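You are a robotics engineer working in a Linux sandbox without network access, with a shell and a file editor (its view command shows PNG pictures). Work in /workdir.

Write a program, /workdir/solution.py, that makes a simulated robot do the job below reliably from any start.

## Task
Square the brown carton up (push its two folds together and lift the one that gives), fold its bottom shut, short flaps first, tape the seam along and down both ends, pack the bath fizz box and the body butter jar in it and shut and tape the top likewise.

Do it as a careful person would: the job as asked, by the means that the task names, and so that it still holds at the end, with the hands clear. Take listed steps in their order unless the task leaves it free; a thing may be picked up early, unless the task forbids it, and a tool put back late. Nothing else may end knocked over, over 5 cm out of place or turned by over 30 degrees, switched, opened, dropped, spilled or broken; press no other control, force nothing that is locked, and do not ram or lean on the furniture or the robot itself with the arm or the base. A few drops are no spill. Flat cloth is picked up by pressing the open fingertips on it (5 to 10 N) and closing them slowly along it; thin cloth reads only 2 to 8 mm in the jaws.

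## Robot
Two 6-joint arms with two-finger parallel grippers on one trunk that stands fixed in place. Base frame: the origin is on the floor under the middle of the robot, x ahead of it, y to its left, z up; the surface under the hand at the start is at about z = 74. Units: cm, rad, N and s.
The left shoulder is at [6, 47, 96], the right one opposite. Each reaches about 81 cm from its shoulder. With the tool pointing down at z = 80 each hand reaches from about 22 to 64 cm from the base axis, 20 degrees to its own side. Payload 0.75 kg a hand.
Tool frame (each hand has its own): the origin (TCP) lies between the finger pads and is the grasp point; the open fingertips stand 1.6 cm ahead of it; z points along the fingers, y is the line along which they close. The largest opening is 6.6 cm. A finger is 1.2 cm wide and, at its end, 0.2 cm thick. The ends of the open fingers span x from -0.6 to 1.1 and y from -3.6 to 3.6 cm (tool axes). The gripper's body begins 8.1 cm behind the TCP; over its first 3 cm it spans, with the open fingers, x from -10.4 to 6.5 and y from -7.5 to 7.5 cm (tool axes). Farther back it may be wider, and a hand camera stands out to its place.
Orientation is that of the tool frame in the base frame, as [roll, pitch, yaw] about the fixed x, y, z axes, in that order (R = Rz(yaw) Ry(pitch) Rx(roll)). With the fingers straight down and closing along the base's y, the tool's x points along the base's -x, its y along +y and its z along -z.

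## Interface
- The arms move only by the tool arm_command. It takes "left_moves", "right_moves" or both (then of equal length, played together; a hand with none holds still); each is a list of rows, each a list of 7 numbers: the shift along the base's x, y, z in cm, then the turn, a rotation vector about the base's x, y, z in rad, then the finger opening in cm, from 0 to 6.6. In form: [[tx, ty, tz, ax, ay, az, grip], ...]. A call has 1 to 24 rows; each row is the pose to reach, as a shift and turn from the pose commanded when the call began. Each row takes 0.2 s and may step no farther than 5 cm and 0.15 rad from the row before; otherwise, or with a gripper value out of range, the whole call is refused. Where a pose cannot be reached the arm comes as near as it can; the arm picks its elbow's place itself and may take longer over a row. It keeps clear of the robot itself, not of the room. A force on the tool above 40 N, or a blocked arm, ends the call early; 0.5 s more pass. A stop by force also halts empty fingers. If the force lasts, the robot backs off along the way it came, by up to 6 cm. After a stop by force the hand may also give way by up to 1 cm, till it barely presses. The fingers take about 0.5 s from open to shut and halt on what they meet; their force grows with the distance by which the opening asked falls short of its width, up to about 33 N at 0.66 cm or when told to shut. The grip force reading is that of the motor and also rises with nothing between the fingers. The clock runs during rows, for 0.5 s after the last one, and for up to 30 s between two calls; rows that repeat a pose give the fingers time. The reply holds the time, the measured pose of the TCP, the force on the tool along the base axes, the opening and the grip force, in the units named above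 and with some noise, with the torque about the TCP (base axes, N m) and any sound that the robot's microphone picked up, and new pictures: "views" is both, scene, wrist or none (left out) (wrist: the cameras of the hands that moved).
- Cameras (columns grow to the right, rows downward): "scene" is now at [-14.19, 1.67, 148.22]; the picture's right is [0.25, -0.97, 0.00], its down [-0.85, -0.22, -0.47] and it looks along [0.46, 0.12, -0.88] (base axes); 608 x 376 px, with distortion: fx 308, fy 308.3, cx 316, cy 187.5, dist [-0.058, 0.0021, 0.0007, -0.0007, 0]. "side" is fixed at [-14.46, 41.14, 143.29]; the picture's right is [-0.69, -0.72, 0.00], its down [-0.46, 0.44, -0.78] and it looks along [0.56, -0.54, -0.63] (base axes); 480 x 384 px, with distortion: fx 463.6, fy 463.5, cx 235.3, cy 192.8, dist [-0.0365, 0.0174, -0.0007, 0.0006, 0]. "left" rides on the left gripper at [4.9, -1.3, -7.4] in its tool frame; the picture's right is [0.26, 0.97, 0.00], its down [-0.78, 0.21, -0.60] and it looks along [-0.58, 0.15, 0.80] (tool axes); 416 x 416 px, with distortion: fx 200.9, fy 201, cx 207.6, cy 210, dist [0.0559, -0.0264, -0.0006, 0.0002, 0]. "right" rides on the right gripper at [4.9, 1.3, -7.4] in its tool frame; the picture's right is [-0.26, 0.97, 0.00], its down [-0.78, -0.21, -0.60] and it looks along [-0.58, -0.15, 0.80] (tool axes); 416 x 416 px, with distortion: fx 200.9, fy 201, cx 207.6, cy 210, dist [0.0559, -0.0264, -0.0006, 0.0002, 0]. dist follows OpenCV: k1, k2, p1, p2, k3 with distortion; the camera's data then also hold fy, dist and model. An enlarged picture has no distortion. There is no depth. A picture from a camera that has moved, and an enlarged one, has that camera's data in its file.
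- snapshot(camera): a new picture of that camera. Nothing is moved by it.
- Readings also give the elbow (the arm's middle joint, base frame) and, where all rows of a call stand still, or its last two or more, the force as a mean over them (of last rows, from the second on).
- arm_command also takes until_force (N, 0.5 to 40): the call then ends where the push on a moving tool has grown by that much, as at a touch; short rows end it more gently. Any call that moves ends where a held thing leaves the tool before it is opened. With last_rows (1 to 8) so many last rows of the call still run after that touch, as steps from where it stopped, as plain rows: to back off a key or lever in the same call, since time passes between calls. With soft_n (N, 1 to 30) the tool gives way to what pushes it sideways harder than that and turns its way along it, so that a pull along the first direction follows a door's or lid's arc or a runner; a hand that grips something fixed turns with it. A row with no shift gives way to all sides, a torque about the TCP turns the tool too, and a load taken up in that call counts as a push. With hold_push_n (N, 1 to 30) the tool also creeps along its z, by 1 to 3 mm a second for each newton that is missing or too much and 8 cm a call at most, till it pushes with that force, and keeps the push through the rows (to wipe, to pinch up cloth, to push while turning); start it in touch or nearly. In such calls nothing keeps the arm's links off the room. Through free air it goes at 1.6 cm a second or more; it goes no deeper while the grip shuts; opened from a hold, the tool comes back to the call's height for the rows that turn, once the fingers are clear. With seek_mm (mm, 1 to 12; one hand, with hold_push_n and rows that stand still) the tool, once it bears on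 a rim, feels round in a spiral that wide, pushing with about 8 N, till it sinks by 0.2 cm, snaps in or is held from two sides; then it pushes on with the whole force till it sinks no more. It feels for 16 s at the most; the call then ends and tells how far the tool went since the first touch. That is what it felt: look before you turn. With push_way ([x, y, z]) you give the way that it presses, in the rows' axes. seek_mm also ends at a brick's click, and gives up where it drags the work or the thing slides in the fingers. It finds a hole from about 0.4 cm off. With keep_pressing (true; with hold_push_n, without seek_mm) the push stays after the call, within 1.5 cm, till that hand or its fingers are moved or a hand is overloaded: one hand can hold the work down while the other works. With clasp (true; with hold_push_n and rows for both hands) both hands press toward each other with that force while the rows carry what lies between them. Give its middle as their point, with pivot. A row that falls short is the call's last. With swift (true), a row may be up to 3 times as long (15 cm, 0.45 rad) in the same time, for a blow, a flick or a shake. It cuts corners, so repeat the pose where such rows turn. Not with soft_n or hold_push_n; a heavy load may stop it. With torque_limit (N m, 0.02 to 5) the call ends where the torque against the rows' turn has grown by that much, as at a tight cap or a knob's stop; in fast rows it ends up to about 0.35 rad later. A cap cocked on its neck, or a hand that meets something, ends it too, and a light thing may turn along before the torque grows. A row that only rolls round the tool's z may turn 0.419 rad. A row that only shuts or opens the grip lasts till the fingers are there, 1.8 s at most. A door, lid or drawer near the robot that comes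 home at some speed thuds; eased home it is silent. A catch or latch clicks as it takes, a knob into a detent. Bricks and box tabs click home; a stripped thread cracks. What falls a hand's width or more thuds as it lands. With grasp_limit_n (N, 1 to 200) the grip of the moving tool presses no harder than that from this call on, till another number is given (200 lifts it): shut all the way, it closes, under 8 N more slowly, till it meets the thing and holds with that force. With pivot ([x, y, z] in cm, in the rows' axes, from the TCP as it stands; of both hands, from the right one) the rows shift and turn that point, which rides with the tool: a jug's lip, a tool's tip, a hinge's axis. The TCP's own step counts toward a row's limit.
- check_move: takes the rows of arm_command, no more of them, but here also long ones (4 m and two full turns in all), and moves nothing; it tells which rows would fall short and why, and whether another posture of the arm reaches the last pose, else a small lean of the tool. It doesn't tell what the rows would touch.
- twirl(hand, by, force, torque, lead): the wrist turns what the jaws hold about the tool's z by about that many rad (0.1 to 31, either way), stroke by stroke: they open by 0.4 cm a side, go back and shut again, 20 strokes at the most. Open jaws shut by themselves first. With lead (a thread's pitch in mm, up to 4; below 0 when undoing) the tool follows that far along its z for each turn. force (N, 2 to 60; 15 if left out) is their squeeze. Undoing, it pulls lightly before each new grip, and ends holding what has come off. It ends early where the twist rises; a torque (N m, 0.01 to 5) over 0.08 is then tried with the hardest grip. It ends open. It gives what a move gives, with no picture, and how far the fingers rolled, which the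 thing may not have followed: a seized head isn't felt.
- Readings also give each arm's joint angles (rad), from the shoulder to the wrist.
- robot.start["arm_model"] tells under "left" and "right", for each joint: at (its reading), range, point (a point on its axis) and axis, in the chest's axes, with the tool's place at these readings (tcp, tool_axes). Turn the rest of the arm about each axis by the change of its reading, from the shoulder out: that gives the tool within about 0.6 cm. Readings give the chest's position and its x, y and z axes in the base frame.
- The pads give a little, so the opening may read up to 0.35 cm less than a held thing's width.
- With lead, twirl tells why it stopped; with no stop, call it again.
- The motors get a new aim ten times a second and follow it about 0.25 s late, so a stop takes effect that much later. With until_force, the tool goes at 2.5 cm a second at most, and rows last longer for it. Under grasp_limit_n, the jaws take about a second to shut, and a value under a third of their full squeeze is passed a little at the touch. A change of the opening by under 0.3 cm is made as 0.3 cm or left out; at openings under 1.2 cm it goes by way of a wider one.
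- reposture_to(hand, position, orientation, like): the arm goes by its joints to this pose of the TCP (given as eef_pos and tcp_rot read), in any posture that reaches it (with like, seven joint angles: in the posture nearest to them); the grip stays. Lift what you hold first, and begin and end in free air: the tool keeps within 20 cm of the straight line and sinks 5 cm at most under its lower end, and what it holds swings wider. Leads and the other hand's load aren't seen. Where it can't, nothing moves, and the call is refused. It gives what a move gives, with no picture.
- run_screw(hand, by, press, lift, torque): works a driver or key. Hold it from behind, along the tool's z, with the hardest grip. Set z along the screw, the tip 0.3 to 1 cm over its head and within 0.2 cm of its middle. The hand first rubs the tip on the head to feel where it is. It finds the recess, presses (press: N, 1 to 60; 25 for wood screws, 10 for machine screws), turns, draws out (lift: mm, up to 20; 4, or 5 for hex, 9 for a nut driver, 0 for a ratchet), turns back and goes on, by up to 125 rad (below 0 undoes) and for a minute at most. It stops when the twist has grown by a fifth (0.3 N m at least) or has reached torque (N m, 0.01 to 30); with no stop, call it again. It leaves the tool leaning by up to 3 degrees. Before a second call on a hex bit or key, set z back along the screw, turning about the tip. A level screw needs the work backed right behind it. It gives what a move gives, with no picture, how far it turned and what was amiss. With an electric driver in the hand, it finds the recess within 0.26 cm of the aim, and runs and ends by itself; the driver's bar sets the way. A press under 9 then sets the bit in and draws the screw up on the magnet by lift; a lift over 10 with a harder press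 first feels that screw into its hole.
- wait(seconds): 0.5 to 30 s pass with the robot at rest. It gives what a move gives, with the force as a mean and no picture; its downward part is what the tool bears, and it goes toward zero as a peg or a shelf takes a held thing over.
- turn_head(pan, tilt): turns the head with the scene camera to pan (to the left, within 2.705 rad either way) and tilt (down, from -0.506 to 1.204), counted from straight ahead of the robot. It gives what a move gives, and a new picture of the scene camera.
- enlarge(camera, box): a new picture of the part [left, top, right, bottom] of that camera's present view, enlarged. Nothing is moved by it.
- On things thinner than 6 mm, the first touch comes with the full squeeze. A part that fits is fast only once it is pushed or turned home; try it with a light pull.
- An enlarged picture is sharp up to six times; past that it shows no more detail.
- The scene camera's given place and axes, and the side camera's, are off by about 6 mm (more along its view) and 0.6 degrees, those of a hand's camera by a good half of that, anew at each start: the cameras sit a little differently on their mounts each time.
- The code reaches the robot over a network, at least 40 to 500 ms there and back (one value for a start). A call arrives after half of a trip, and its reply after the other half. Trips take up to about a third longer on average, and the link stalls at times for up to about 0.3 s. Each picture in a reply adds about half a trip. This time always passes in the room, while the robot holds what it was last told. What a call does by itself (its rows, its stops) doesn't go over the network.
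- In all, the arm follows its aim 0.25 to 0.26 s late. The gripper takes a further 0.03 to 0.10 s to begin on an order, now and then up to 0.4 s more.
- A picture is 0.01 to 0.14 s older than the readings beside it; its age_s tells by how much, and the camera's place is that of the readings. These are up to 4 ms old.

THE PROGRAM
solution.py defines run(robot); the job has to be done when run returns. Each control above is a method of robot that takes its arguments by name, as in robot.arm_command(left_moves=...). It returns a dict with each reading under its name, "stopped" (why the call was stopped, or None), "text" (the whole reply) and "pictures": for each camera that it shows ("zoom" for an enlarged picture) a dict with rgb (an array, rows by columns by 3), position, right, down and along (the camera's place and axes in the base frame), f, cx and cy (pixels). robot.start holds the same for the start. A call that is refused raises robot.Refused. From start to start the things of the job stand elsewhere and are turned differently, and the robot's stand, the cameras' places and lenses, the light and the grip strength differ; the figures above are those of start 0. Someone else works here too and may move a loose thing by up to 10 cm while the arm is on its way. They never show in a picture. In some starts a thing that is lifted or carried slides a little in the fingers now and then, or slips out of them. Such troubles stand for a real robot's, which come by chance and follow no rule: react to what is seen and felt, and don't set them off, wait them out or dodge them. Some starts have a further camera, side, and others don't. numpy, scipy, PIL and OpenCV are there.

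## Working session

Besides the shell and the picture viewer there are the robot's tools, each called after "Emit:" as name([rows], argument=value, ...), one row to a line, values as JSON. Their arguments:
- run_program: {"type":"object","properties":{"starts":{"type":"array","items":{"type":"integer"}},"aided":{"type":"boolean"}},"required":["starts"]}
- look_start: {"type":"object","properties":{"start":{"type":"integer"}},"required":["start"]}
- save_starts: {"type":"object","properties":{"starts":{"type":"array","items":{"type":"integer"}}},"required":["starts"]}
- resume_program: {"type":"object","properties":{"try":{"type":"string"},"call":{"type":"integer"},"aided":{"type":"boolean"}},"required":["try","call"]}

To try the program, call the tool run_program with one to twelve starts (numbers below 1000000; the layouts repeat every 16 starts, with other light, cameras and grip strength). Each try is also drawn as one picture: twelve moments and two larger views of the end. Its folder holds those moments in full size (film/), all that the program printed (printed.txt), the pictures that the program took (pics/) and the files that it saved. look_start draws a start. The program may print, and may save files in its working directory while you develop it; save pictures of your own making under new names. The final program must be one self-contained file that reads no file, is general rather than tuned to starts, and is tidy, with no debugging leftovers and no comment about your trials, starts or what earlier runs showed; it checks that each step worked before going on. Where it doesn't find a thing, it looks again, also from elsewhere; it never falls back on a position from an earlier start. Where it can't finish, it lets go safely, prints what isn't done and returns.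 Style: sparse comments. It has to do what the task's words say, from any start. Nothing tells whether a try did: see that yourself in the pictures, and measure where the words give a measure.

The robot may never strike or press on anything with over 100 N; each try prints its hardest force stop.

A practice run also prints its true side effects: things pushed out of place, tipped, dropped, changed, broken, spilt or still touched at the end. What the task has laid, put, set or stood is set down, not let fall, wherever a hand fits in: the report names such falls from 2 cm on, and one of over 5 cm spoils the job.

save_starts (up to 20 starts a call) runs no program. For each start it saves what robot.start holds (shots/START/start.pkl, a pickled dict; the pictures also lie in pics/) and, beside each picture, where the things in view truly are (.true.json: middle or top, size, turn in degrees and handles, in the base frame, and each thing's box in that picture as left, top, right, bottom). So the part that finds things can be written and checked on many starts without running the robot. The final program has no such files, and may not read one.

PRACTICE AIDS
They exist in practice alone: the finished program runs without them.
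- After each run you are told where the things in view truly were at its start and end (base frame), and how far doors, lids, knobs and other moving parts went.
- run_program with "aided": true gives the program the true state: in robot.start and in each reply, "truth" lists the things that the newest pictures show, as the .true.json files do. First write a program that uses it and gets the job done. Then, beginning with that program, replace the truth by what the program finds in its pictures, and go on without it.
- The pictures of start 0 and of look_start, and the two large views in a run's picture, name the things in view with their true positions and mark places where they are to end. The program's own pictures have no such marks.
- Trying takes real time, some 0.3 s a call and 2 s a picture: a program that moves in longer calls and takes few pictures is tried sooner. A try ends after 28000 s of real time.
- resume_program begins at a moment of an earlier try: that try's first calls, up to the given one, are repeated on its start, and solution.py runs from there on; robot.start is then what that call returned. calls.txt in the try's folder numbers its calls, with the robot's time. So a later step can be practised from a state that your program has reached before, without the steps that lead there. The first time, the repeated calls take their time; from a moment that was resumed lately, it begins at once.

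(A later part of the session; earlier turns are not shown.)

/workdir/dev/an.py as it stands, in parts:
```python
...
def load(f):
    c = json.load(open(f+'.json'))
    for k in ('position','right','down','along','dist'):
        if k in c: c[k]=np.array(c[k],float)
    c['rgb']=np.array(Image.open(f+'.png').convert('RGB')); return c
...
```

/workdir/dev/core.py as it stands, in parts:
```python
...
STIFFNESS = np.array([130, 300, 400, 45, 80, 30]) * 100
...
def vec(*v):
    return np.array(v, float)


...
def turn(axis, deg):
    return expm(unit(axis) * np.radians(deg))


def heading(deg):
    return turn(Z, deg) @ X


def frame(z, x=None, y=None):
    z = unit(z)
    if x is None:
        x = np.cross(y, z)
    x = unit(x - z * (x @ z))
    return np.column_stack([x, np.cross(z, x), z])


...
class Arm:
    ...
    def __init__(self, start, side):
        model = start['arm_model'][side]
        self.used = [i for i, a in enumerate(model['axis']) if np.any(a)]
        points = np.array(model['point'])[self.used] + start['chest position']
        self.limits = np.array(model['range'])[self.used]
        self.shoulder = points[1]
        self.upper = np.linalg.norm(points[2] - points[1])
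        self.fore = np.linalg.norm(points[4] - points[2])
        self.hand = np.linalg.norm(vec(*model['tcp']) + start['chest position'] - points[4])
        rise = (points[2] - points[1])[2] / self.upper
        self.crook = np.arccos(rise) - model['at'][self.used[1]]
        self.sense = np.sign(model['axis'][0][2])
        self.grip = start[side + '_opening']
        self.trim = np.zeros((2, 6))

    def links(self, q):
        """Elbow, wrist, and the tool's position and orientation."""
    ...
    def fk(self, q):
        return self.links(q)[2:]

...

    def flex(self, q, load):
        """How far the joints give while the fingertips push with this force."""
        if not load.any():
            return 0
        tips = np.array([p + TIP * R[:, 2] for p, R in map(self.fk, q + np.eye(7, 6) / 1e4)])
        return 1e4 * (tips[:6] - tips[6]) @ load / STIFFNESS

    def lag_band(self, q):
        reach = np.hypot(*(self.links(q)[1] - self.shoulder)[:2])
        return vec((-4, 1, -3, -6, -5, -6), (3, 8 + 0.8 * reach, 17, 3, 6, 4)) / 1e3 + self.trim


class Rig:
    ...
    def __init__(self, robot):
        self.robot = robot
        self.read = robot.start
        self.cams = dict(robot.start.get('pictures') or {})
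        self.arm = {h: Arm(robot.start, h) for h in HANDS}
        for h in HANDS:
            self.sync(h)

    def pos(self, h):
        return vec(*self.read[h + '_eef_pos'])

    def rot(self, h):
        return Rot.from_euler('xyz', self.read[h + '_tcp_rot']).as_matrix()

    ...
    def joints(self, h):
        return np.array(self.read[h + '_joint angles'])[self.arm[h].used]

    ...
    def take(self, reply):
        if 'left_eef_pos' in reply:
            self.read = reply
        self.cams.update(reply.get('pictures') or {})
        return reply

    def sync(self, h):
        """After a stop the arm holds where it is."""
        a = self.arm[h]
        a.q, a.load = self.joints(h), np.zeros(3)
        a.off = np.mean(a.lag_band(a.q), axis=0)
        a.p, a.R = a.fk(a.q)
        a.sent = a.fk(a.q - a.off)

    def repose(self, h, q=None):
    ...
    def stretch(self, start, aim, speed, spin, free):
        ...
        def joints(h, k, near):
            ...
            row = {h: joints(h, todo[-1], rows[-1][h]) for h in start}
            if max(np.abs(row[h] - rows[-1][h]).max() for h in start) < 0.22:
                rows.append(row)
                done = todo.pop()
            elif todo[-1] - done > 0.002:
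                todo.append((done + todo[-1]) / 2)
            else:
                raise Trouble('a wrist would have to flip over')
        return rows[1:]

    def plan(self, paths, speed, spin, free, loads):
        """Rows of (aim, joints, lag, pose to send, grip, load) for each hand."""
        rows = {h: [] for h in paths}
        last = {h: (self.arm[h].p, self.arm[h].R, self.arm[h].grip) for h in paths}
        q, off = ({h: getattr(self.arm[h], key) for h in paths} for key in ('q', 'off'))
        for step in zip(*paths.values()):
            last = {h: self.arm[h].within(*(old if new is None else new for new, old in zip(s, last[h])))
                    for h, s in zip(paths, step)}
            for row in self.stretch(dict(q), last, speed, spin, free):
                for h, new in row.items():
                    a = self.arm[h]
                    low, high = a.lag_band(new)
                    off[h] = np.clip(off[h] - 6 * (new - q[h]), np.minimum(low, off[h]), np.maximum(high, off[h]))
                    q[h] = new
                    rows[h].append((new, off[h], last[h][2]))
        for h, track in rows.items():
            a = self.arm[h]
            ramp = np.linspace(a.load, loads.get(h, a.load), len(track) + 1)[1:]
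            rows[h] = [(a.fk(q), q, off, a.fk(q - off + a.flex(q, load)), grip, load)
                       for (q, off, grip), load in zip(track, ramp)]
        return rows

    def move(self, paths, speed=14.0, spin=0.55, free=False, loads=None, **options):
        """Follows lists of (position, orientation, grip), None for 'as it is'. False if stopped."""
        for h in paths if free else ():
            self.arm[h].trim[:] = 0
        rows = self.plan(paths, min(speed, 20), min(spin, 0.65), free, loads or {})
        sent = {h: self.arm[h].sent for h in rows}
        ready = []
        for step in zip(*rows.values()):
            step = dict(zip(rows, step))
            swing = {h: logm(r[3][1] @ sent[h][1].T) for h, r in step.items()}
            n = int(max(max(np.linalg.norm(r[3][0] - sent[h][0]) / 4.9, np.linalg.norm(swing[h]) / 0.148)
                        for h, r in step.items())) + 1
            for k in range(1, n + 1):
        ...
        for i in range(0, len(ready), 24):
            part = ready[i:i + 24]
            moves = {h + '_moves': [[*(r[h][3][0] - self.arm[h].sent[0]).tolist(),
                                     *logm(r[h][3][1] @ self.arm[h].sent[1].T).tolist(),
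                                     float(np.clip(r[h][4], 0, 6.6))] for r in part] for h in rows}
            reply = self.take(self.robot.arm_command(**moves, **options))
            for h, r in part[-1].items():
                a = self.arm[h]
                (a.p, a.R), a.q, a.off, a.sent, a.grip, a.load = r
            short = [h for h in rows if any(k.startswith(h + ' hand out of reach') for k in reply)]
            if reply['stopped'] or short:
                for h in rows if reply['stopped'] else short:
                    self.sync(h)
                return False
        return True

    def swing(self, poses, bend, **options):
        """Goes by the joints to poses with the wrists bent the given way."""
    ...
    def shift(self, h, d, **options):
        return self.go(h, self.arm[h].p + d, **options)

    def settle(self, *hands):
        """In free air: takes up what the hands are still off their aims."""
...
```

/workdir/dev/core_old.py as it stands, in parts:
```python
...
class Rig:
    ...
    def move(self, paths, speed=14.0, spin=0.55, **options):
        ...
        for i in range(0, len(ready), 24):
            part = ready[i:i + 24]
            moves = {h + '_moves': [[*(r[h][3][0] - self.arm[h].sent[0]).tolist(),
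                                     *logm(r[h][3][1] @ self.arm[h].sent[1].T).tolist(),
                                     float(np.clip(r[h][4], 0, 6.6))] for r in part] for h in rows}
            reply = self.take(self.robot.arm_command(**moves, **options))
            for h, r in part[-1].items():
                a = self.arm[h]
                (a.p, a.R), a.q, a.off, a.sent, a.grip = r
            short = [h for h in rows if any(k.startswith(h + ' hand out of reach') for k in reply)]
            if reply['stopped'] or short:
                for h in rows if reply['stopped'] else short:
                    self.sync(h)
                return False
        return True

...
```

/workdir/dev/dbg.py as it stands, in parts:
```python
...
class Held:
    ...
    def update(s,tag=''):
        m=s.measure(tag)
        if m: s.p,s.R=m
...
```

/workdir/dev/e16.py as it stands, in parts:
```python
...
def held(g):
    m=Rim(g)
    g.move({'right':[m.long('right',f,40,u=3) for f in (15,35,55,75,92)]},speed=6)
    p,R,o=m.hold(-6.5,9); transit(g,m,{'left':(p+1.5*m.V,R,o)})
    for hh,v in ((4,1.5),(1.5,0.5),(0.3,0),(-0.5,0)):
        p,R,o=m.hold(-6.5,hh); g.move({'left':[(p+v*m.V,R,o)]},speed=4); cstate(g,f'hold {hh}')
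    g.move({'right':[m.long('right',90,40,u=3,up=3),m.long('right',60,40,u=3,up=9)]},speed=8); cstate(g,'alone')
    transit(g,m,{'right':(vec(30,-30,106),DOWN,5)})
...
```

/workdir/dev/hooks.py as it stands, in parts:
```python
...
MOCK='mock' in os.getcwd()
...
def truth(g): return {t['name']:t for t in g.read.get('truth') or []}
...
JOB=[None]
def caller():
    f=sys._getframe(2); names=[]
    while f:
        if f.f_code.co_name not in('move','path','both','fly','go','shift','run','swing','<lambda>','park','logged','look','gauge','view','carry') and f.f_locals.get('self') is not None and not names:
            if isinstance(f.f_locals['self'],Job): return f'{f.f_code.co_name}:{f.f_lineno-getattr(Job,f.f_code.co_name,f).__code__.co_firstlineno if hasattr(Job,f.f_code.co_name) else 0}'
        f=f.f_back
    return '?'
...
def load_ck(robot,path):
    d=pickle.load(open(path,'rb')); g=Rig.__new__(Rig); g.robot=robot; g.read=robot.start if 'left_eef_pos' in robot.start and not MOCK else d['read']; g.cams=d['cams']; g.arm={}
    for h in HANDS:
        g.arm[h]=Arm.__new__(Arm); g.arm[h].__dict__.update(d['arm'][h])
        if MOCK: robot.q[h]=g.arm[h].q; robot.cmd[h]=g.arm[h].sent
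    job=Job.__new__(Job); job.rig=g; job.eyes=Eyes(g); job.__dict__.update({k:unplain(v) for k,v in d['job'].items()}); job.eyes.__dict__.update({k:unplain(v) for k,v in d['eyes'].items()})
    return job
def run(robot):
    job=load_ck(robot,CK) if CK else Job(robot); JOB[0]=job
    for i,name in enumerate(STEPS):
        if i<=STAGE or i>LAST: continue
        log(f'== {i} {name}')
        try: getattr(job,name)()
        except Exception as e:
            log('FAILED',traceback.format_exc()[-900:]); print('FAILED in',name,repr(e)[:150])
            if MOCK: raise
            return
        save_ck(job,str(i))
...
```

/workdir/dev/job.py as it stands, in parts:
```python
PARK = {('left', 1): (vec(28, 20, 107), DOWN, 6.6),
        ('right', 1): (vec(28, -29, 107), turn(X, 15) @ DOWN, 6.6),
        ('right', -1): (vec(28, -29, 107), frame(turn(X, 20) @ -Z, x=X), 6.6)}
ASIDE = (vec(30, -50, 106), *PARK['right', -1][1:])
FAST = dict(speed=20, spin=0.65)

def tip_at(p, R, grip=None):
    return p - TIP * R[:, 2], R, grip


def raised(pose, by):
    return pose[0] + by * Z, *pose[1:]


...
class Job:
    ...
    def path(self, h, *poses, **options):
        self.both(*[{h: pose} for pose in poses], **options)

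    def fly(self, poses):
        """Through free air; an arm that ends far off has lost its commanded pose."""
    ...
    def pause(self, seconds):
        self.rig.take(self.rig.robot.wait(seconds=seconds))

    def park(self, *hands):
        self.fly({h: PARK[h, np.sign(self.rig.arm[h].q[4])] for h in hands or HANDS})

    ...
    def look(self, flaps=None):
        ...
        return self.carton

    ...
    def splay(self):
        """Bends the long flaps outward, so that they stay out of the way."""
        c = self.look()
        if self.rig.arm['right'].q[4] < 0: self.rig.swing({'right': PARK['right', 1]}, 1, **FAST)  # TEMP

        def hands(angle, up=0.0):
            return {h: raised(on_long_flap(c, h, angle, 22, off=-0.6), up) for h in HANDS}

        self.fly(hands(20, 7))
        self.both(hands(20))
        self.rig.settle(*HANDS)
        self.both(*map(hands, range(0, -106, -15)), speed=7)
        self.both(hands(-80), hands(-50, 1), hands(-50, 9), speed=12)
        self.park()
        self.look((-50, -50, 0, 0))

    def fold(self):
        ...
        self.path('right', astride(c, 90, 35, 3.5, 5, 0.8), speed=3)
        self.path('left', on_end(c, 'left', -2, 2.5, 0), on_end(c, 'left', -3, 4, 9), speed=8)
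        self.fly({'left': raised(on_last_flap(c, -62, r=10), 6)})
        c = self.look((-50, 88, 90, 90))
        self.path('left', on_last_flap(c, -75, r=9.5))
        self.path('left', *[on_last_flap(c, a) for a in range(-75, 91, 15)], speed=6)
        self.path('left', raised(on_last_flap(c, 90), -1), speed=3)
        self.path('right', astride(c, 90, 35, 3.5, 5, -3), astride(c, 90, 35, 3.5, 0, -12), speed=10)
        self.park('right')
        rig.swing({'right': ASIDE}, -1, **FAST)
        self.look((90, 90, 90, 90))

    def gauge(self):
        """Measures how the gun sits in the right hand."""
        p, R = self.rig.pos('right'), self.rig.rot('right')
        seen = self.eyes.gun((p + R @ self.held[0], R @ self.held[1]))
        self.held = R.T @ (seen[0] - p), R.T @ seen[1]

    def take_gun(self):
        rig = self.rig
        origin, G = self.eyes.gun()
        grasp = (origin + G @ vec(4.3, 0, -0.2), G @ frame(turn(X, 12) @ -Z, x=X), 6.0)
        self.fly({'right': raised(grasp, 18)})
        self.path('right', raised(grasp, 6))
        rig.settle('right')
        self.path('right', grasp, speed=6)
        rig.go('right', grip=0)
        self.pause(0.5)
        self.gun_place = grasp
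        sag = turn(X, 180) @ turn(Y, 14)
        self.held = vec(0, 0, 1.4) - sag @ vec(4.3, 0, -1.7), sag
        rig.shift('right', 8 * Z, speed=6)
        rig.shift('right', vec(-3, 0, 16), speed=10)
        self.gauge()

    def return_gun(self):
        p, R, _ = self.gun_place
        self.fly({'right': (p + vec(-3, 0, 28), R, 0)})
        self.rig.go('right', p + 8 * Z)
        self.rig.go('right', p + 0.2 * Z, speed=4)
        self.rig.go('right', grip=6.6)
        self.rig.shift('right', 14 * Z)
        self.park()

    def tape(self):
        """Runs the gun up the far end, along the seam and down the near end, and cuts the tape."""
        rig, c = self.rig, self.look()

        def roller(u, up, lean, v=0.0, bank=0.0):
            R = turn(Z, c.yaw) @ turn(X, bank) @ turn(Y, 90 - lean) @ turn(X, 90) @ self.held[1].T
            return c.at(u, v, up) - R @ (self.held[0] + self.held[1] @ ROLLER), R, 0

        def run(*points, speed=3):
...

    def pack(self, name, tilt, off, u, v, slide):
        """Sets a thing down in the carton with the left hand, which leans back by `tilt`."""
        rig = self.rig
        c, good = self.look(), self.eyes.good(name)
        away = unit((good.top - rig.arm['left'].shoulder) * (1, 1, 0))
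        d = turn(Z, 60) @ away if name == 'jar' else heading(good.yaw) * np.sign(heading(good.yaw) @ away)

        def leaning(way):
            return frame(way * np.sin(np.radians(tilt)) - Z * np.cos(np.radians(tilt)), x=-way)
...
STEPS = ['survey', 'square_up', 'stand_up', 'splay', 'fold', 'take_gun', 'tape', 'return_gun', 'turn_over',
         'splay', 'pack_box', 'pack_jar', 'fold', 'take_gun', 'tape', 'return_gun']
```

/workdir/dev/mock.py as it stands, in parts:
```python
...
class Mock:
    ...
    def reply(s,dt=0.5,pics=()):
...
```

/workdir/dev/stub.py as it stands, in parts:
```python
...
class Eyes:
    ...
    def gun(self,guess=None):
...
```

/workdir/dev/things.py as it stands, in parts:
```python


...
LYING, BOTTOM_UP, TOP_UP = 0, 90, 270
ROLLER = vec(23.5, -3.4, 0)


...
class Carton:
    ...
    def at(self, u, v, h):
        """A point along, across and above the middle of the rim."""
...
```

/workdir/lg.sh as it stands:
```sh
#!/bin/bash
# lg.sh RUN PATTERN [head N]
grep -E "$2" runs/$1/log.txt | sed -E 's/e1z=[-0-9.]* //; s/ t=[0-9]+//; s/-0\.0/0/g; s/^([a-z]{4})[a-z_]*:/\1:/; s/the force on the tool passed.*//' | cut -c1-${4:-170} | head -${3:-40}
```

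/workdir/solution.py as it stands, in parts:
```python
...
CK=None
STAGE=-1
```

View /tmp/m.png

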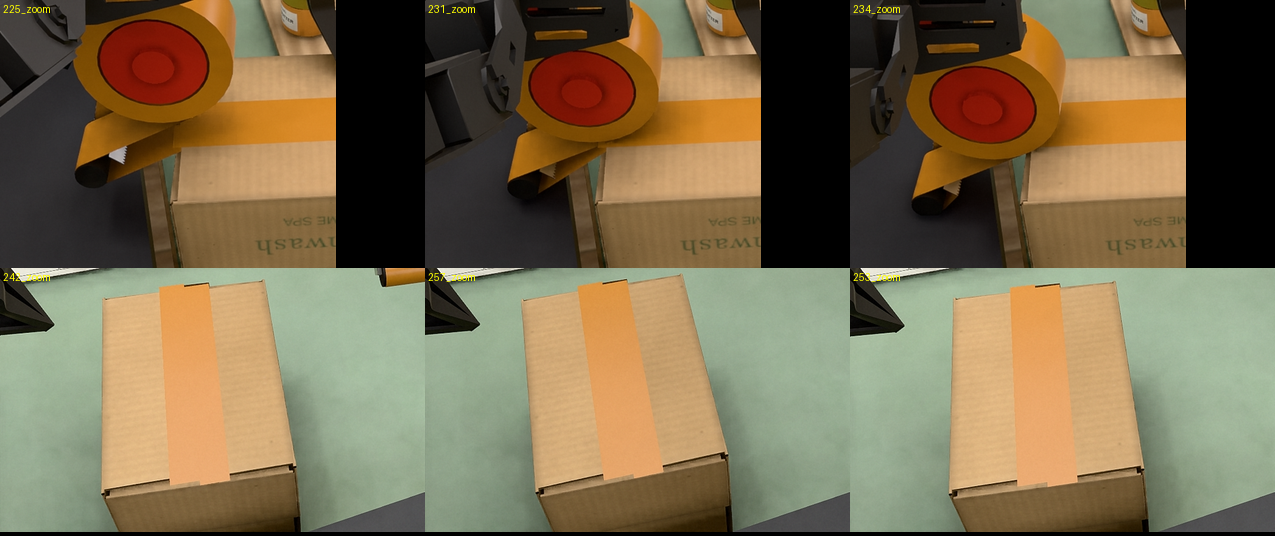

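```bash
cd /workdir && python3 - <<'E'
import re
s=open('dev/core.py').read()
a=s.index("    def flex(self, q, load):"); b=s.index("    def lag_band")
s=s[:a]+'''    def sag(self, q):
        """How far the joints give under what the hand carries."""
        if not self.load:
            return 0
        weight, point = self.load
        heights = np.array([p[2] + R[2] @ point for p, R in map(self.fk, q + np.eye(7, 6) / 1e4)])
        return 1e4 * (heights[:6] - heights[6]) * weight / STIFFNESS

'''+s[b:]
s=s.replace("        self.trim = np.zeros((2, 6))\n","        self.trim = np.zeros((2, 6))\n        self.load = None\n")
s=s.replace("""        a.q, a.load = self.joints(h), np.zeros(3)
""","""        a.q = self.joints(h)
""").replace("a.sent = a.fk(a.q - a.off)\n","a.sent = a.fk(a.q - a.off + a.sag(a.q))\n")
s=s.replace('''    def plan(self, paths, speed, spin, free, loads):
        """Rows of (aim, joints, lag, pose to send, grip, load) for each hand."""''','''    def plan(self, paths, speed, spin, free):
        """Rows of (aim, joints, lag, pose to send, grip) for each hand."""''')
a=s.index("                    rows[h].append((new, off[h], last[h][2]))"); b=s.index("        return rows\n\n    def move")
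s=s[:a]+"                    rows[h].append((a.fk(new), new, off[h], a.fk(new - off[h] + a.sag(new)), last[h][2]))\n"+s[b:]
s=s.replace("free=False, loads=None, **options","free=False, **options").replace(", free, loads or {})",", free)")
s=s.replace("(a.p, a.R), a.q, a.off, a.sent, a.grip, a.load = r","(a.p, a.R), a.q, a.off, a.sent, a.grip = r")
s=s.replace("""        self.cams.update(reply.get('pictures') or {})
        return reply
""","""        self.cams.update(reply.get('pictures') or {})
        self.heard += str(reply.get('heard') or '')
        return reply
""").replace("        self.read = robot.start\n","        self.read = robot.start\n        self.heard = ''\n")
open('dev/core.py','w').write(s)

s=open('dev/hooks.py').read()
s=s.replace("g.cams=d['cams']; g.arm={}","g.cams=d['cams']; g.arm={}; g.heard=''")
s=s.replace("        if MOCK: robot.q[h]","        if isinstance(g.arm[h].load,np.ndarray): g.arm[h].load=None\n        if MOCK: robot.q[h]")
s=s.replace("    job=load_ck(robot,CK) if CK else Job(robot); JOB[0]=job\n","    job=load_ck(robot,CK) if CK else Job(robot); JOB[0]=job\n    if CK and STEPS[STAGE]=='fold' and job.rig.arm['right'].q[4]<0: job.rig.swing({'right':ASIDE},1,**FAST)\n")
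s=s.replace("'gauge','view','carry')","'gauge','view','carry','place','rolls')")
open('dev/hooks.py','w').write(s)

s=open('dev/job.py').read()
s=s.replace("        if self.rig.arm['right'].q[4] < 0: self.rig.swing({'right': PARK['right', 1]}, 1, **FAST)  # TEMP\n","")
s=s.replace("""        self.park('right')
        rig.swing({'right': ASIDE}, -1, **FAST)
        self.look((90, 90, 90, 90))""","""        self.park('right')
        self.fly({'right': ASIDE})
        self.look((90, 90, 90, 90))""")
a=s.index("    def gauge(self):"); b=s.index("    def pack(self, name")
s=s[:a]+'''    def gauge(self):
        """Measures how the gun sits in the right hand."""
        p, R = self.rig.pos('right'), self.rig.rot('right')
        seen = self.eyes.gun((p + R @ self.held[0], R @ self.held[1]))
        self.held = R.T @ (seen[0] - p), R.T @ seen[1]

    def on_handle(self, pitch, up=0.0, grip=0.0):
        """The right hand on the gun's handle, which is raised while the head rests in its place."""
        origin, G = self.gun_place
        head = vec(24, 0, -2.9)
        p = origin + G @ (head + turn(Y, pitch) @ (GRIP - head))
        return p + up * Z, G @ frame(turn(X, np.interp(pitch, (0, 15), (10, 3))) @ -Z, x=X), grip

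    def take_gun(self):
        """A light grip lets the gun tip till its handle bears on the hand; then it sits firmly."""
        rig = self.rig
        self.gun_place = self.eyes.gun()
        self.fly({'right': self.on_handle(0, 16, 5.5)})
        self.path('right', self.on_handle(0, 6, 5.5))
        rig.settle('right')
        self.path('right', self.on_handle(0, 0, 5.5), speed=6)
        self.path('right', self.on_handle(0), grasp_limit_n=14)
        self.pause(1)
        sag = turn(X, 180) @ turn(Y, 48)
        self.held = -sag @ (GRIP - (0.6, 0, 0.6)), sag
        self.path('right', *map(self.on_handle, range(10, 51, 10)), speed=6)
        rig.arm['right'].load = 3.5, self.held[0] + sag @ vec(10, 1.5, 0)
        self.path('right', self.on_handle(50, 3), speed=4)
        self.path('right', self.on_handle(50, 4), grasp_limit_n=200, speed=2)
        self.path('right', self.on_handle(50, 16))
        self.gauge()

    def return_gun(self):
        rig = self.rig
        self.fly({'right': self.on_handle(50, 16)})
        self.path('right', self.on_handle(50, 3))
        rig.settle('right')
        self.path('right', self.on_handle(50), speed=4)
        rig.arm['right'].load = None
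        self.path('right', *map(self.on_handle, range(40, -1, -10)), self.on_handle(0, -0.5), speed=6)
        self.path('right', self.on_handle(0, -0.5, 5.5), self.on_handle(0, -0.5, 5.5))
        self.held = None
        self.path('right', self.on_handle(0, 16, 5.5))
        self.park()

    def tape(self):
        """Runs the gun up the far end, along the seam and down the near end, and cuts the tape."""
        rig, c = self.rig, self.look()

        def roller(u, up, lean, v=0.0):
            R = turn(Z, c.yaw) @ turn(Y, 90 - lean) @ turn(X, 90) @ self.held[1].T
            return c.at(u, v, up) - R @ (self.held[0] + self.held[1] @ ROLLER), R, 0

        def run(*points, speed=3):
            rig.heard = ''
            self.path('right', *[roller(*point) for point in points], speed=speed)
            return rig.heard

        def place(*point):
            rig.settle('right')
            self.gauge()
            run(point)
            rig.settle('right')

        def steady(u, up):
            return tip_at(c.at(u, 5.3, up), turn(c.U, -40) @ frame(turn(c.V, 5) @ -Z, x=-c.U), 0)

        clear = 95 - c.at(0, 0, 0)[2]
        self.fly({'right': roller(12, clear, 0, -24)})
        self.gauge()
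        run((14.5, 3, -10, -12), (14.5, -4.8, -10), speed=10)
        place(14, -4.8, -10)
        run((10.2, -4.8, -10))
        run((10.2, -1, -10), (11, 1, -10))
        run((11, 2.4, -9), (10.3, 2.2, -8), (10, 0.8, -8), speed=2)
        run((2, 0.8, 0), speed=4)
        rig.shift('left', 3 * Z, speed=6)
        self.path('left', tip_at(c.at(-6, 3, 4), frame(turn(c.V, -10) @ -Z, x=-c.U), 0), steady(-5, 4), steady(1, 3))
        self.path('left', steady(1, -0.8), speed=4)
        run((-9, 0.8, 5), (-11, 0.9, 5), (-13, 1.2, 5), speed=4)
        run((-14, 1.6, 30), (-15, 2, 62), speed=5)
        place(-13.5, 0.3, 62)
        place(-13.2, 0, 62)
        run((-10.8, 0, 62), speed=2)
        run((-10.8, -2, 62))
        run((-10.8, -5, 62))
        run((-11.2, -5.5, 50), (-11.7, -5.5, 38))
        run((-15, -4.5, 38))
        run((-16, 4, 35), speed=6)
        self.path('left', steady(1, 3), raised(steady(1, 3), 6))
        self.park('left')
        run((-10, max(4, clear - 5), 25, -4), (4, clear, 0, -20), speed=14)
        self.gauge()

'''+s[b:]
open('dev/job.py','w').write(s)
s=open('dev/things.py').read()
s=s.replace("ROLLER = vec(23.5, -3.4, 0)\n","ROLLER, GRIP = vec(23.5, -3.4, 0), vec(5, 0, 0.2)\n")
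open('dev/things.py','w').write(s)
E
./res.py core,things,stub,job,hooks 99 && for n in 0 7 6 14; do python3 dev/mock.py $n 2>&1 | tail -6; done
```

```text
calls 410 clock 706
left qmin [ 0.44 -0.09  0.89 -2.36 -1.41 -1.36] qmax [1.38 0.96 2.21 0.86 1.6  2.99]
right qmin [-0.39 -0.43  0.6  -2.83 -1.66 -2.79] qmax [2.02 0.98 2.65 1.47 1.66 2.9 ]
  File "/workdir/solution.py", line 242, in plan
    for row in self.stretch(dict(q), last, speed, spin, free):
               ~~~~~~~~~~~~^^^^^^^^^^^^^^^^^^^^^^^^^^^^^^^^^^
  File "/workdir/solution.py", line 231, in stretch
    raise Trouble('a wrist would have to flip over')
<run_path>.Trouble: a wrist would have to flip over
  File "/workdir/solution.py", line 242, in plan
    for row in self.stretch(dict(q), last, speed, spin, free):
               ~~~~~~~~~~~~^^^^^^^^^^^^^^^^^^^^^^^^^^^^^^^^^^
  File "/workdir/solution.py", line 231, in stretch
    raise Trouble('a wrist would have to flip over')
<run_path>.Trouble: a wrist would have to flip over
  File "/workdir/solution.py", line 242, in plan
    for row in self.stretch(dict(q), last, speed, spin, free):
               ~~~~~~~~~~~~^^^^^^^^^^^^^^^^^^^^^^^^^^^^^^^^^^
  File "/workdir/solution.py", line 231, in stretch
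    raise Trouble('a wrist would have to flip over')
<run_path>.Trouble: a wrist would have to flip over
```

```bash
cd /workdir && python3 dev/mock.py 7 2>&1 | grep -A2 -E "in (take_gun|tape|return_gun|fold|pack|splay)" | head; tail -3 /tmp/mock_start7/log.txt | cut -c1-100; python3 - <<'E'
import pickle,numpy as np
np.set_printoptions(precision=2,suppress=True)
T=pickle.load(open('/tmp/mock_start7/trace.pkl','rb')); last={t[0]:t[1]['right'] for t in T}
for k in sorted(last)[-12:]: print(k,last[k])
E
```

```text
FAILED in return_gun Trouble('a wrist would have to flip over')
calls 216 clock 368
left qmin [ 0.26 -0.08  0.93 -1.46 -1.41 -1.43] qmax [1.38 0.86 2.21 0.79 1.6  2.99]
--
  File "/workdir/solution.py", line 824, in return_gun
    self.path('right', *map(self.on_handle, range(40, -1, -10)), self.on_handle(0, -0.5), speed=6)
    ~~~~~~~~~^^^^^^^^^^^^^^^^^^^^^^^^^^^^^^^^^^^^^^^^^^^^^^^^^^^^^^^^^^^^^^^^^^^^^^^^^^^^^^^^^^^^^
    raise Trouble('a wrist would have to flip over')
<run_path>.Trouble: a wrist would have to flip over

201 [ 1.94  0.38  1.84 -1.38  1.22  0.92]
202 [ 1.73  0.09  1.9  -1.09  0.88  0.76]
203 [ 1.81  0.12  1.82 -1.05  0.97  0.75]
204 [ 1.8   0.05  1.59 -0.87  1.11  0.47]
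205 [ 1.8   0.05  1.59 -0.87  1.11  0.47]
206 [ 1.8   0.05  1.59 -0.87  1.11  0.47]
208 [ 1.8   0.05  1.59 -0.87  1.11  0.47]
209 [ 0.27 -0.3   1.78  0.67  1.3  -1.12]
212 [ 0.17  0.17  1.32  0.05  1.64 -3.  ]
213 [ 0.17  0.23  1.69  0.06  1.21 -3.  ]
214 [ 0.18  0.23  1.69  0.05  1.22 -3.  ]
215 [ 0.18  0.27  1.74  0.06  1.12 -3.  ]
```

```bash
cd /workdir && python3 - <<'E'
s=open('dev/job.py').read()
s=s.replace("""        rig = self.rig
        self.fly({'right': self.on_handle(50, 16)})
        self.path('right', self.on_handle(50, 3))
""","""        rig = self.rig
        p, R, _ = self.on_handle(50, 16)
        self.path('right', (p + 3 * Z, turn(Z, -90) @ R, 0), (p, R, 0), free=True, **FAST)
        self.path('right', self.on_handle(50, 3))
""")
open('dev/job.py','w').write(s)
E
./res.py core,things,stub,job,hooks 99 && for n in 0 7 6 14; do python3 dev/mock.py $n 2>&1 | tail -4; done;  ./res.py core,things,stub,job,hooks 99 057_start7 4
```

```text
calls 412 clock 719
left qmin [ 0.44 -0.09  0.89 -2.36 -1.41 -1.36] qmax [1.38 0.96 2.21 0.86 1.6  2.99]
right qmin [-0.39 -0.43  0.6  -2.83 -1.66 -2.79] qmax [2.02 0.98 2.65 1.47 1.67 2.9 ]
               ~~~~~~~~~~~~^^^^^^^^^^^^^^^^^^^^^^^^^^^^^^^^^^
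  File "/workdir/solution.py", line 231, in stretch
    raise Trouble('a wrist would have to flip over')
<run_path>.Trouble: a wrist would have to flip over
               ~~~~~~~~~~~~^^^^^^^^^^^^^^^^^^^^^^^^^^^^^^^^^^
  File "/workdir/solution.py", line 231, in stretch
    raise Trouble('a wrist would have to flip over')
<run_path>.Trouble: a wrist would have to flip over
               ~~~~~~~~~~~~^^^^^^^^^^^^^^^^^^^^^^^^^^^^^^^^^^
  File "/workdir/solution.py", line 231, in stretch
    raise Trouble('a wrist would have to flip over')
<run_path>.Trouble: a wrist would have to flip over
resume 057_start7 call ['164', '265.4', 's', 'wait']
```

```bash
cd /workdir && ./res.py core,things,stub,job,hooks 99; python3 dev/mock.py 7 2>&1 | grep -A2 -E "in (take_gun|tape|return_gun|fold|pack|splay)" | head;  python3 - <<'E'
import pickle,numpy as np
np.set_printoptions(precision=2,suppress=True)
T=pickle.load(open('/tmp/mock_start7/trace.pkl','rb')); last={t[0]:t[1]['right'] for t in T}
for k in sorted(last)[-8:]: print(k,last[k])
E
```

```text
FAILED in return_gun Trouble('a wrist would have to flip over')
calls 216 clock 368
left qmin [ 0.26 -0.08  0.93 -1.46 -1.41 -1.43] qmax [1.38 0.86 2.21 0.79 1.6  2.99]
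--
  File "/workdir/solution.py", line 825, in return_gun
    self.path('right', *map(self.on_handle, range(40, -1, -10)), self.on_handle(0, -0.5), speed=6)
    ~~~~~~~~~^^^^^^^^^^^^^^^^^^^^^^^^^^^^^^^^^^^^^^^^^^^^^^^^^^^^^^^^^^^^^^^^^^^^^^^^^^^^^^^^^^^^^
205 [ 1.8   0.05  1.59 -0.87  1.11  0.47]
206 [ 1.8   0.05  1.59 -0.87  1.11  0.47]
208 [ 1.8   0.05  1.59 -0.87  1.11  0.47]
209 [ 0.27 -0.3   1.78  0.67  1.3  -1.12]
212 [ 0.17  0.17  1.34  0.06  1.63 -3.  ]
213 [ 0.17  0.23  1.69  0.06  1.21 -3.  ]
214 [ 0.18  0.23  1.69  0.05  1.22 -3.  ]
215 [ 0.18  0.27  1.74  0.06  1.12 -3.  ]
```

```bash
cd /workdir && python3 - <<'E'
s=open('dev/job.py').read()
s=s.replace("""        p, R, _ = self.on_handle(50, 16)
        self.path('right', (p + 3 * Z, turn(Z, -90) @ R, 0), (p, R, 0), free=True, **FAST)
        self.path('right', self.on_handle(50, 3))
""","""        self.path('right', *SWING[::-1], self.on_handle(50, 16), free=True, **FAST)
        self.path('right', self.on_handle(50, 3))
""")
s=s.replace("""        self.path('right', self.on_handle(50, 16))
        self.gauge()
""","""        self.path('right', self.on_handle(50, 16))
        self.gauge()
        self.path('right', *SWING, free=True, **FAST)
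""")
s=s.replace("FAST = dict(","SWING = [(vec(39, -44, 111), frame(-Z, x=heading(a)), 0) for a in (50, 140, 230)]\nFAST = dict(")
open('dev/job.py','w').write(s)
E
./res.py core,things,stub,job,hooks 99 && for n in 0 7 6 14; do python3 dev/mock.py $n 2>&1 | tail -3; done;  ./res.py core,things,stub,job,hooks 99 057_start7 4
```

```text
calls 412 clock 713
left qmin [ 0.44 -0.09  0.89 -2.36 -1.41 -1.36] qmax [1.38 0.96 2.21 0.86 1.6  2.99]
right qmin [-0.39 -0.43  0.6  -2.83 -1.66 -2.79] qmax [2.02 0.98 2.65 1.47 1.73 2.9 ]
calls 412 clock 713
left qmin [ 0.26 -0.1   0.89 -2.36 -1.41 -1.52] qmax [1.38 0.96 2.26 0.86 1.6  2.99]
right qmin [-0.39 -0.43  0.6  -2.83 -1.66 -2.79] qmax [2.02 0.98 2.65 1.47 1.73 3.  ]
calls 410 clock 707
left qmin [ 0.44 -0.09  0.56 -2.36 -1.41 -1.35] qmax [1.38 1.11 2.21 0.84 1.64 2.99]
right qmin [-0.39 -0.43  0.76 -2.83 -1.66 -2.79] qmax [2.02 0.91 2.65 1.44 1.73 3.  ]
calls 410 clock 709
left qmin [ 0.44 -0.09  0.56 -2.36 -1.41 -1.35] qmax [1.38 1.11 2.21 0.84 1.72 2.99]
right qmin [-0.39 -0.43  0.76 -2.83 -1.66 -2.79] qmax [2.02 0.91 2.65 1.44 1.73 3.  ]
resume 057_start7 call ['164', '265.4', 's', 'wait']
```

```bash
cd /workdir && tail -4 solution.py && ls runs | tail -3
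```

```text
LAST=99

CK='/workdir/runs/057_start7/ck_4.pkl'
STAGE=4
058_start7
059_start44
059_start7
```

Emit:
resume_program(try="057_start7", call=164, aided=true)

```text
start 7: the program ran to its end; ended at 308 s after 23 calls; force stops 0; side effects: order carton back bottom is still touched; order carton front bottom is still touched; picture: runs/060_start7/film.png
truly, at the start (base frame, cm): brown carton middle [36.2, 8.2, 74.2], turned -105.0 degrees; bath fizz box middle [46.1, 31.9, 77.4], turned -83.0 degrees; brown carton inside top [32.6, 9.1, 81.8], turned -105.0 degrees; body butter jar middle [37.0, 31.3, 77.6], turned -86.0 degrees; brown carton back wall middle [32.4, -6.3, 75.1], turned to 178.0 degrees (shut 90.0, open 0.0); brown carton back top flap middle [40.3, -8.4, 75.1], turned to 0.0 degrees (shut 90.0, open 0.0); brown carton back bottom flap middle [24.5, -4.3, 75.1], turned to 0.0 degrees (shut 90.0, open 0.0); brown carton left wall middle [36.9, 11.1, 74.8], turned to 2.0 degrees (shut 90.0, open 0.0); brown carton front top flap middle [44.0, 6.1, 74.2], turned to 0.0 degrees (shut 90.0, open 0.0); brown carton left top flap middle [44.4, 9.1, 74.8], turned to 0.0 degrees (shut 90.0, open 0.0); brown carton front bottom flap middle [28.3, 10.2, 74.2], turned to 0.0 degrees (shut 90.0, open 0.0); brown carton left bottom flap middle [29.4, 13.0, 74.8], turned to 0.0 degrees (shut 90.0, open 0.0); order board middle [41.3, 31.6, 74.4], turned -86.0 degrees; carton leaflet middle [69.9, 0.7, 87.3], turned -85.0 degrees; red tape gun middle [41.0, -38.0, 76.9], turned 10.0 degrees
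truly, at the end (base frame, cm): brown carton middle [36.0, 4.5, 85.9], turned 165.0 degrees; bath fizz box middle [46.1, 31.9, 77.4], turned -83.0 degrees; brown carton inside top [34.0, -2.9, 89.6], turned 165.0 degrees; body butter jar middle [37.0, 31.3, 77.6], turned -86.0 degrees; brown carton right bottom flap middle [27.7, -1.1, 89.8], turned to 89.7 degrees (shut 90.0, open 0.0); brown carton right wall middle [24.0, -0.2, 85.9], turned to 92.3 degrees (shut 90.0, open 0.0); brown carton front bottom flap middle [35.0, 0.8, 90.3], turned to 89.3 degrees (shut 90.0, open 0.0); brown carton back bottom flap middle [33.6, -6.8, 90.3], turned to 88.8 degrees (shut 90.0, open 0.0); brown carton back wall middle [32.6, -10.5, 85.9], turned to 87.7 degrees (shut 90.0, open 0.0); brown carton left bottom flap middle [40.9, -5.0, 89.8], turned to 89.7 degrees (shut 90.0, open 0.0); brown carton right top flap middle [24.0, -0.2, 78.2], turned to 0.1 degrees (shut 90.0, open 0.0); brown carton front top flap middle [36.0, 4.3, 77.8], turned to 1.9 degrees (shut 90.0, open 0.0); brown carton back top flap middle [32.6, -10.5, 77.8], turned to 0.5 degrees (shut 90.0, open 0.0); brown carton left wall middle [44.6, -5.8, 85.9], turned to 92.3 degrees (shut 90.0, open 0.0); brown carton left top flap middle [44.6, -5.8, 78.2], turned to 0.0 degrees (shut 90.0, open 0.0); order board middle [41.3, 31.6, 74.4], turned -86.0 degrees
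truly, parts that move: brown carton back wall turns from 90 (shut) to 0 (open) degrees: 178 at the start, 87.6 to 178 on the way, 87.7 at the end; brown carton back top flap turns from 90 (shut) to 0 (open) degrees: 0 at the start, 0 to 0.5 on the way, 0.5 at the end; brown carton back bottom flap turns from 90 (shut) to 0 (open) degrees: 0 at the start, 0 to 90 on the way, 88.8 at the end; brown carton left wall turns from 90 (shut) to 0 (open) degrees: 2 at the start, 2 to 92.4 on the way, 92.3 at the end; brown carton front top flap turns from 90 (shut) to 0 (open) degrees: 0 at the start, 0 to 2.5 on the way, 1.9 at the end; brown carton left top flap turns from 90 (shut) to 0 (open) degrees: 0 at the start, 0 to 0 on the way, 0 at the end; brown carton front bottom flap turns from 90 (shut) to 0 (open) degrees: 0 at the start, 0 to 90.3 on the way, 89.3 at the end; brown carton left bottom flap turns from 90 (shut) to 0 (open) degrees: 0 at the start, 0 to 90 on the way, 89.7 at the end
FAILED in tape Stopped('stopped in row 1 (right hand): the held thing left the tool; the commanded pose is now the measured one')
```

```bash
cd /workdir && ./lg.sh 060_start7 '.' 24 200 | sed -E 's/c=[^|]*\|/|/'
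```

```text
? | r 31.2,-49.6,33.7 e=0,-0.3,-0.4 F=-1,-1,2 
? | r 8.2,-45.9,14.8 e=0.2,0,0.1 F=-0,0,-6 
== 5 take_gun
take:4 | r 12.4,-35.3,1.8 e=0,-0.1,0.1 F=1,-1,6 
take:5 | r 12.3,-35.0,-8.1 e=0.0,0.1,0.2 F=4,0,6 
take:6 | r 12.4,-35.2,-8.5 e=0.0,-0.1,-0.2 F=2,1,5 
take:7 | r 12.4,-35.3,-14.4 e=0.0,-0.1,-0.1 F=3,-0,4 
take:8 | r 12.4,-35.3,-14.4 e=0.0,-0.2,-0.2 F=2,0,6 o=2.4 
take:12 | r 20.5,-31.6,-1.4 e=-0.2,-0.1,-0.5 F=-13,-2,-4 o=2.2 | roller 33.9,-27.0,-13.4 d=0.8,0.2,0.6 lean=39 ax=0.62,0.36,0.69 
take:14 | r 20.7,-31.4,2.0 e=0.1,0,-0.2 F=-0,-1,-14 o=2.2 | roller 32.8,-27.4,-11.5 d=-0.6,-0.5,-1.0 lean=33 ax=0.69,0.38,0.62 
take:15 | r 20.8,-31.5,3.0 e=0.1,-0.1,-0.1 F=1,0,-13 o=2.2 | roller 32.8,-27.5,-10.4 d=-0.6,-0.6,-1.0 lean=33 ax=0.69,0.39,0.62 
take:16 | r 20.8,-31.4,15.0 e=0.1,0,-0.2 F=-3,-1,-12 o=2.2 | roller 32.7,-27.2,1.6 d=-0.6,-0.6,-0.9 lean=33 ax=0.67,0.41,0.62 
take:18 | r 15.1,-38.5,19.7 e=-0.2,-0.1,0.1 F=8,2,-3 o=2.2 | roller 6.7,-48.7,6.6 d=0.1,-0.5,0.2 lean=-19 ax=-0.32,-0.71,0.63 
CK 5 304.1
== 6 tape
tape:23 | r 15.2,-22.5,23.2 e=-0.2,0.0,-0.1 F=-4,-2,-0 o=2.2 | roller 9.0,-23.6,-9.4 d=-2.8,0.4,-14.6 lean=-31 ax=0.06,-1.00,0.02  heard=thud
tape:25 | r 15.2,-21.9,23.3 e=0.0,0,0 F=0,1,1  STOP row 1 (right hand): the held thing left the tool; the commanded pose is now the
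FAILED Traceback (most recent call last):
  File "solution.py", line 1034, in run
    try: getattr(job,name)()
         ~~~~~~~~~~~~~~~~~^^
  File "solution.py", line 857, in tape
    run((14.5, 3, -10, -12), (14.5, -4.8, -10), speed=10)
    ~~~^^^^^^^^^^^^^^^^^^^^^^^^^^^^^^^^^^^^^^^^^^^^^^^^^^
```

View /workdir/runs/060_start7/film.png

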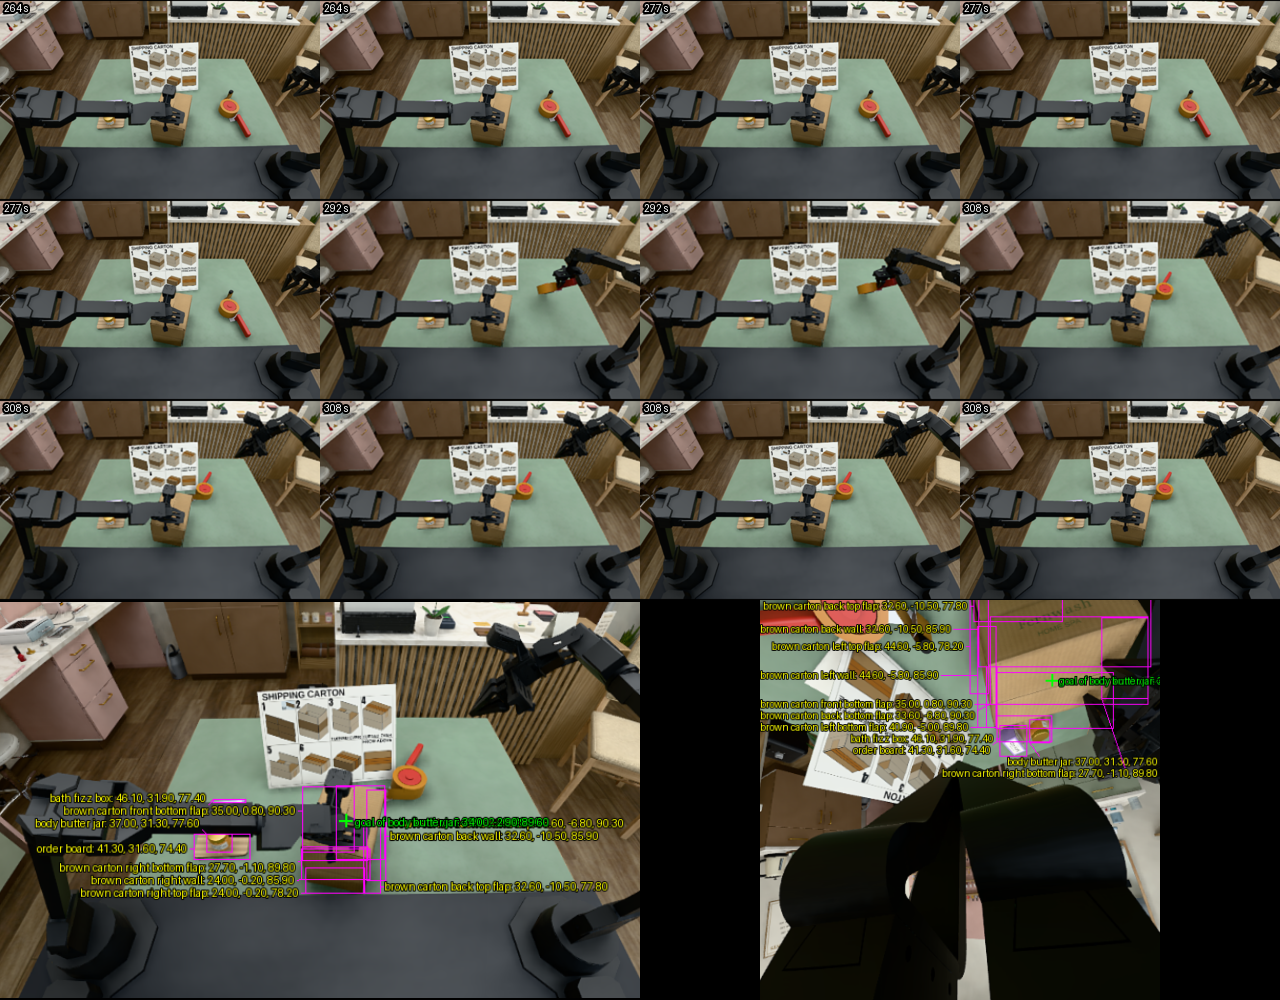

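```bash
cd /workdir && python3 - <<'E'
import json
for d in map(json.loads,open('runs/060_start7/truth.jsonl')): r=d['r']; print(d['tag'],r['clock'],r['right_opening'],r['right_gripper_force'],r['right_force'],[k for k in r if not k.startswith(('left','right'))][3:])
E
tail -26 runs/060_start7/calls.txt | cut -c1-160; ./lg.sh 060_start7 'CK' ; grep -c . runs/060_start7/calls.txt
```

```text
? 270.1 6.55 0.1 [-0.8, -1.3, 2.0] ['chest axes', 'head pan, tilt']
? 276.5 6.55 0.1 [-0.1, 0.3, -6.1] ['chest axes', 'head pan, tilt']
take_gun:4 278.9 5.45 0.0 [1.4, -1.0, 5.6] ['chest axes', 'head pan, tilt']
take_gun:5 280.4 5.45 0.1 [3.8, 0.3, 6.2] ['chest axes', 'head pan, tilt']
take_gun:6 281.3 5.45 0.1 [2.4, 1.0, 5.4] ['chest axes', 'head pan, tilt']
take_gun:7 283.0 5.45 0.1 [2.9, -0.1, 4.5] ['chest axes', 'head pan, tilt']
take_gun:8 285.1 2.35 12.7 [2.2, 0.1, 5.7] ['chest axes', 'head pan, tilt']
take_gun:12 290.6 2.21 13.7 [-13.1, -2.1, -4.0] ['chest axes', 'head pan, tilt']
take_gun:14 292.1 2.18 13.7 [-0.4, -1.2, -13.5] ['chest axes', 'head pan, tilt']
take_gun:15 293.4 2.16 28.0 [0.6, 0.1, -13.0] ['chest axes', 'head pan, tilt']
take_gun:16 295.1 2.16 28.0 [-3.2, -0.9, -11.5] ['chest axes', 'head pan, tilt']
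take_gun:18 303.0 2.16 27.5 [8.3, 1.5, -2.7] ['chest axes', 'head pan, tilt']
tape:23 306.6 2.23 0.0 [-3.8, -1.9, -0.4] ['chest axes', 'head pan, tilt', 'heard']
tape:25 308.3 0.0 22.3 [0.0, 1.3, 1.1] ['chest axes', 'head pan, tilt', 'stopped in row 1 (right hand)']
162 263.9 s arm_command
163 264.1 s enlarge
164 265.4 s wait
165 270.1 s arm_command
166 271.6 s reposture_to
167 276.5 s arm_command
168 276.7 s snapshot
169 277.0 s enlarge
170 278.9 s arm_command
171 280.4 s arm_command
172 281.3 s arm_command
173 283.0 s arm_command
174 285.1 s arm_command
175 286.9 s wait
176 290.6 s arm_command
177 292.1 s arm_command
178 293.4 s arm_command
179 295.1 s arm_command
180 295.2 s enlarge
181 300.9 s arm_command
182 303.0 s arm_command
183 304.1 s wait
184 304.3 s enlarge
185 306.6 s arm_command
186 306.8 s enlarge
187 308.3 s arm_command
CK 5 304.1
187
```

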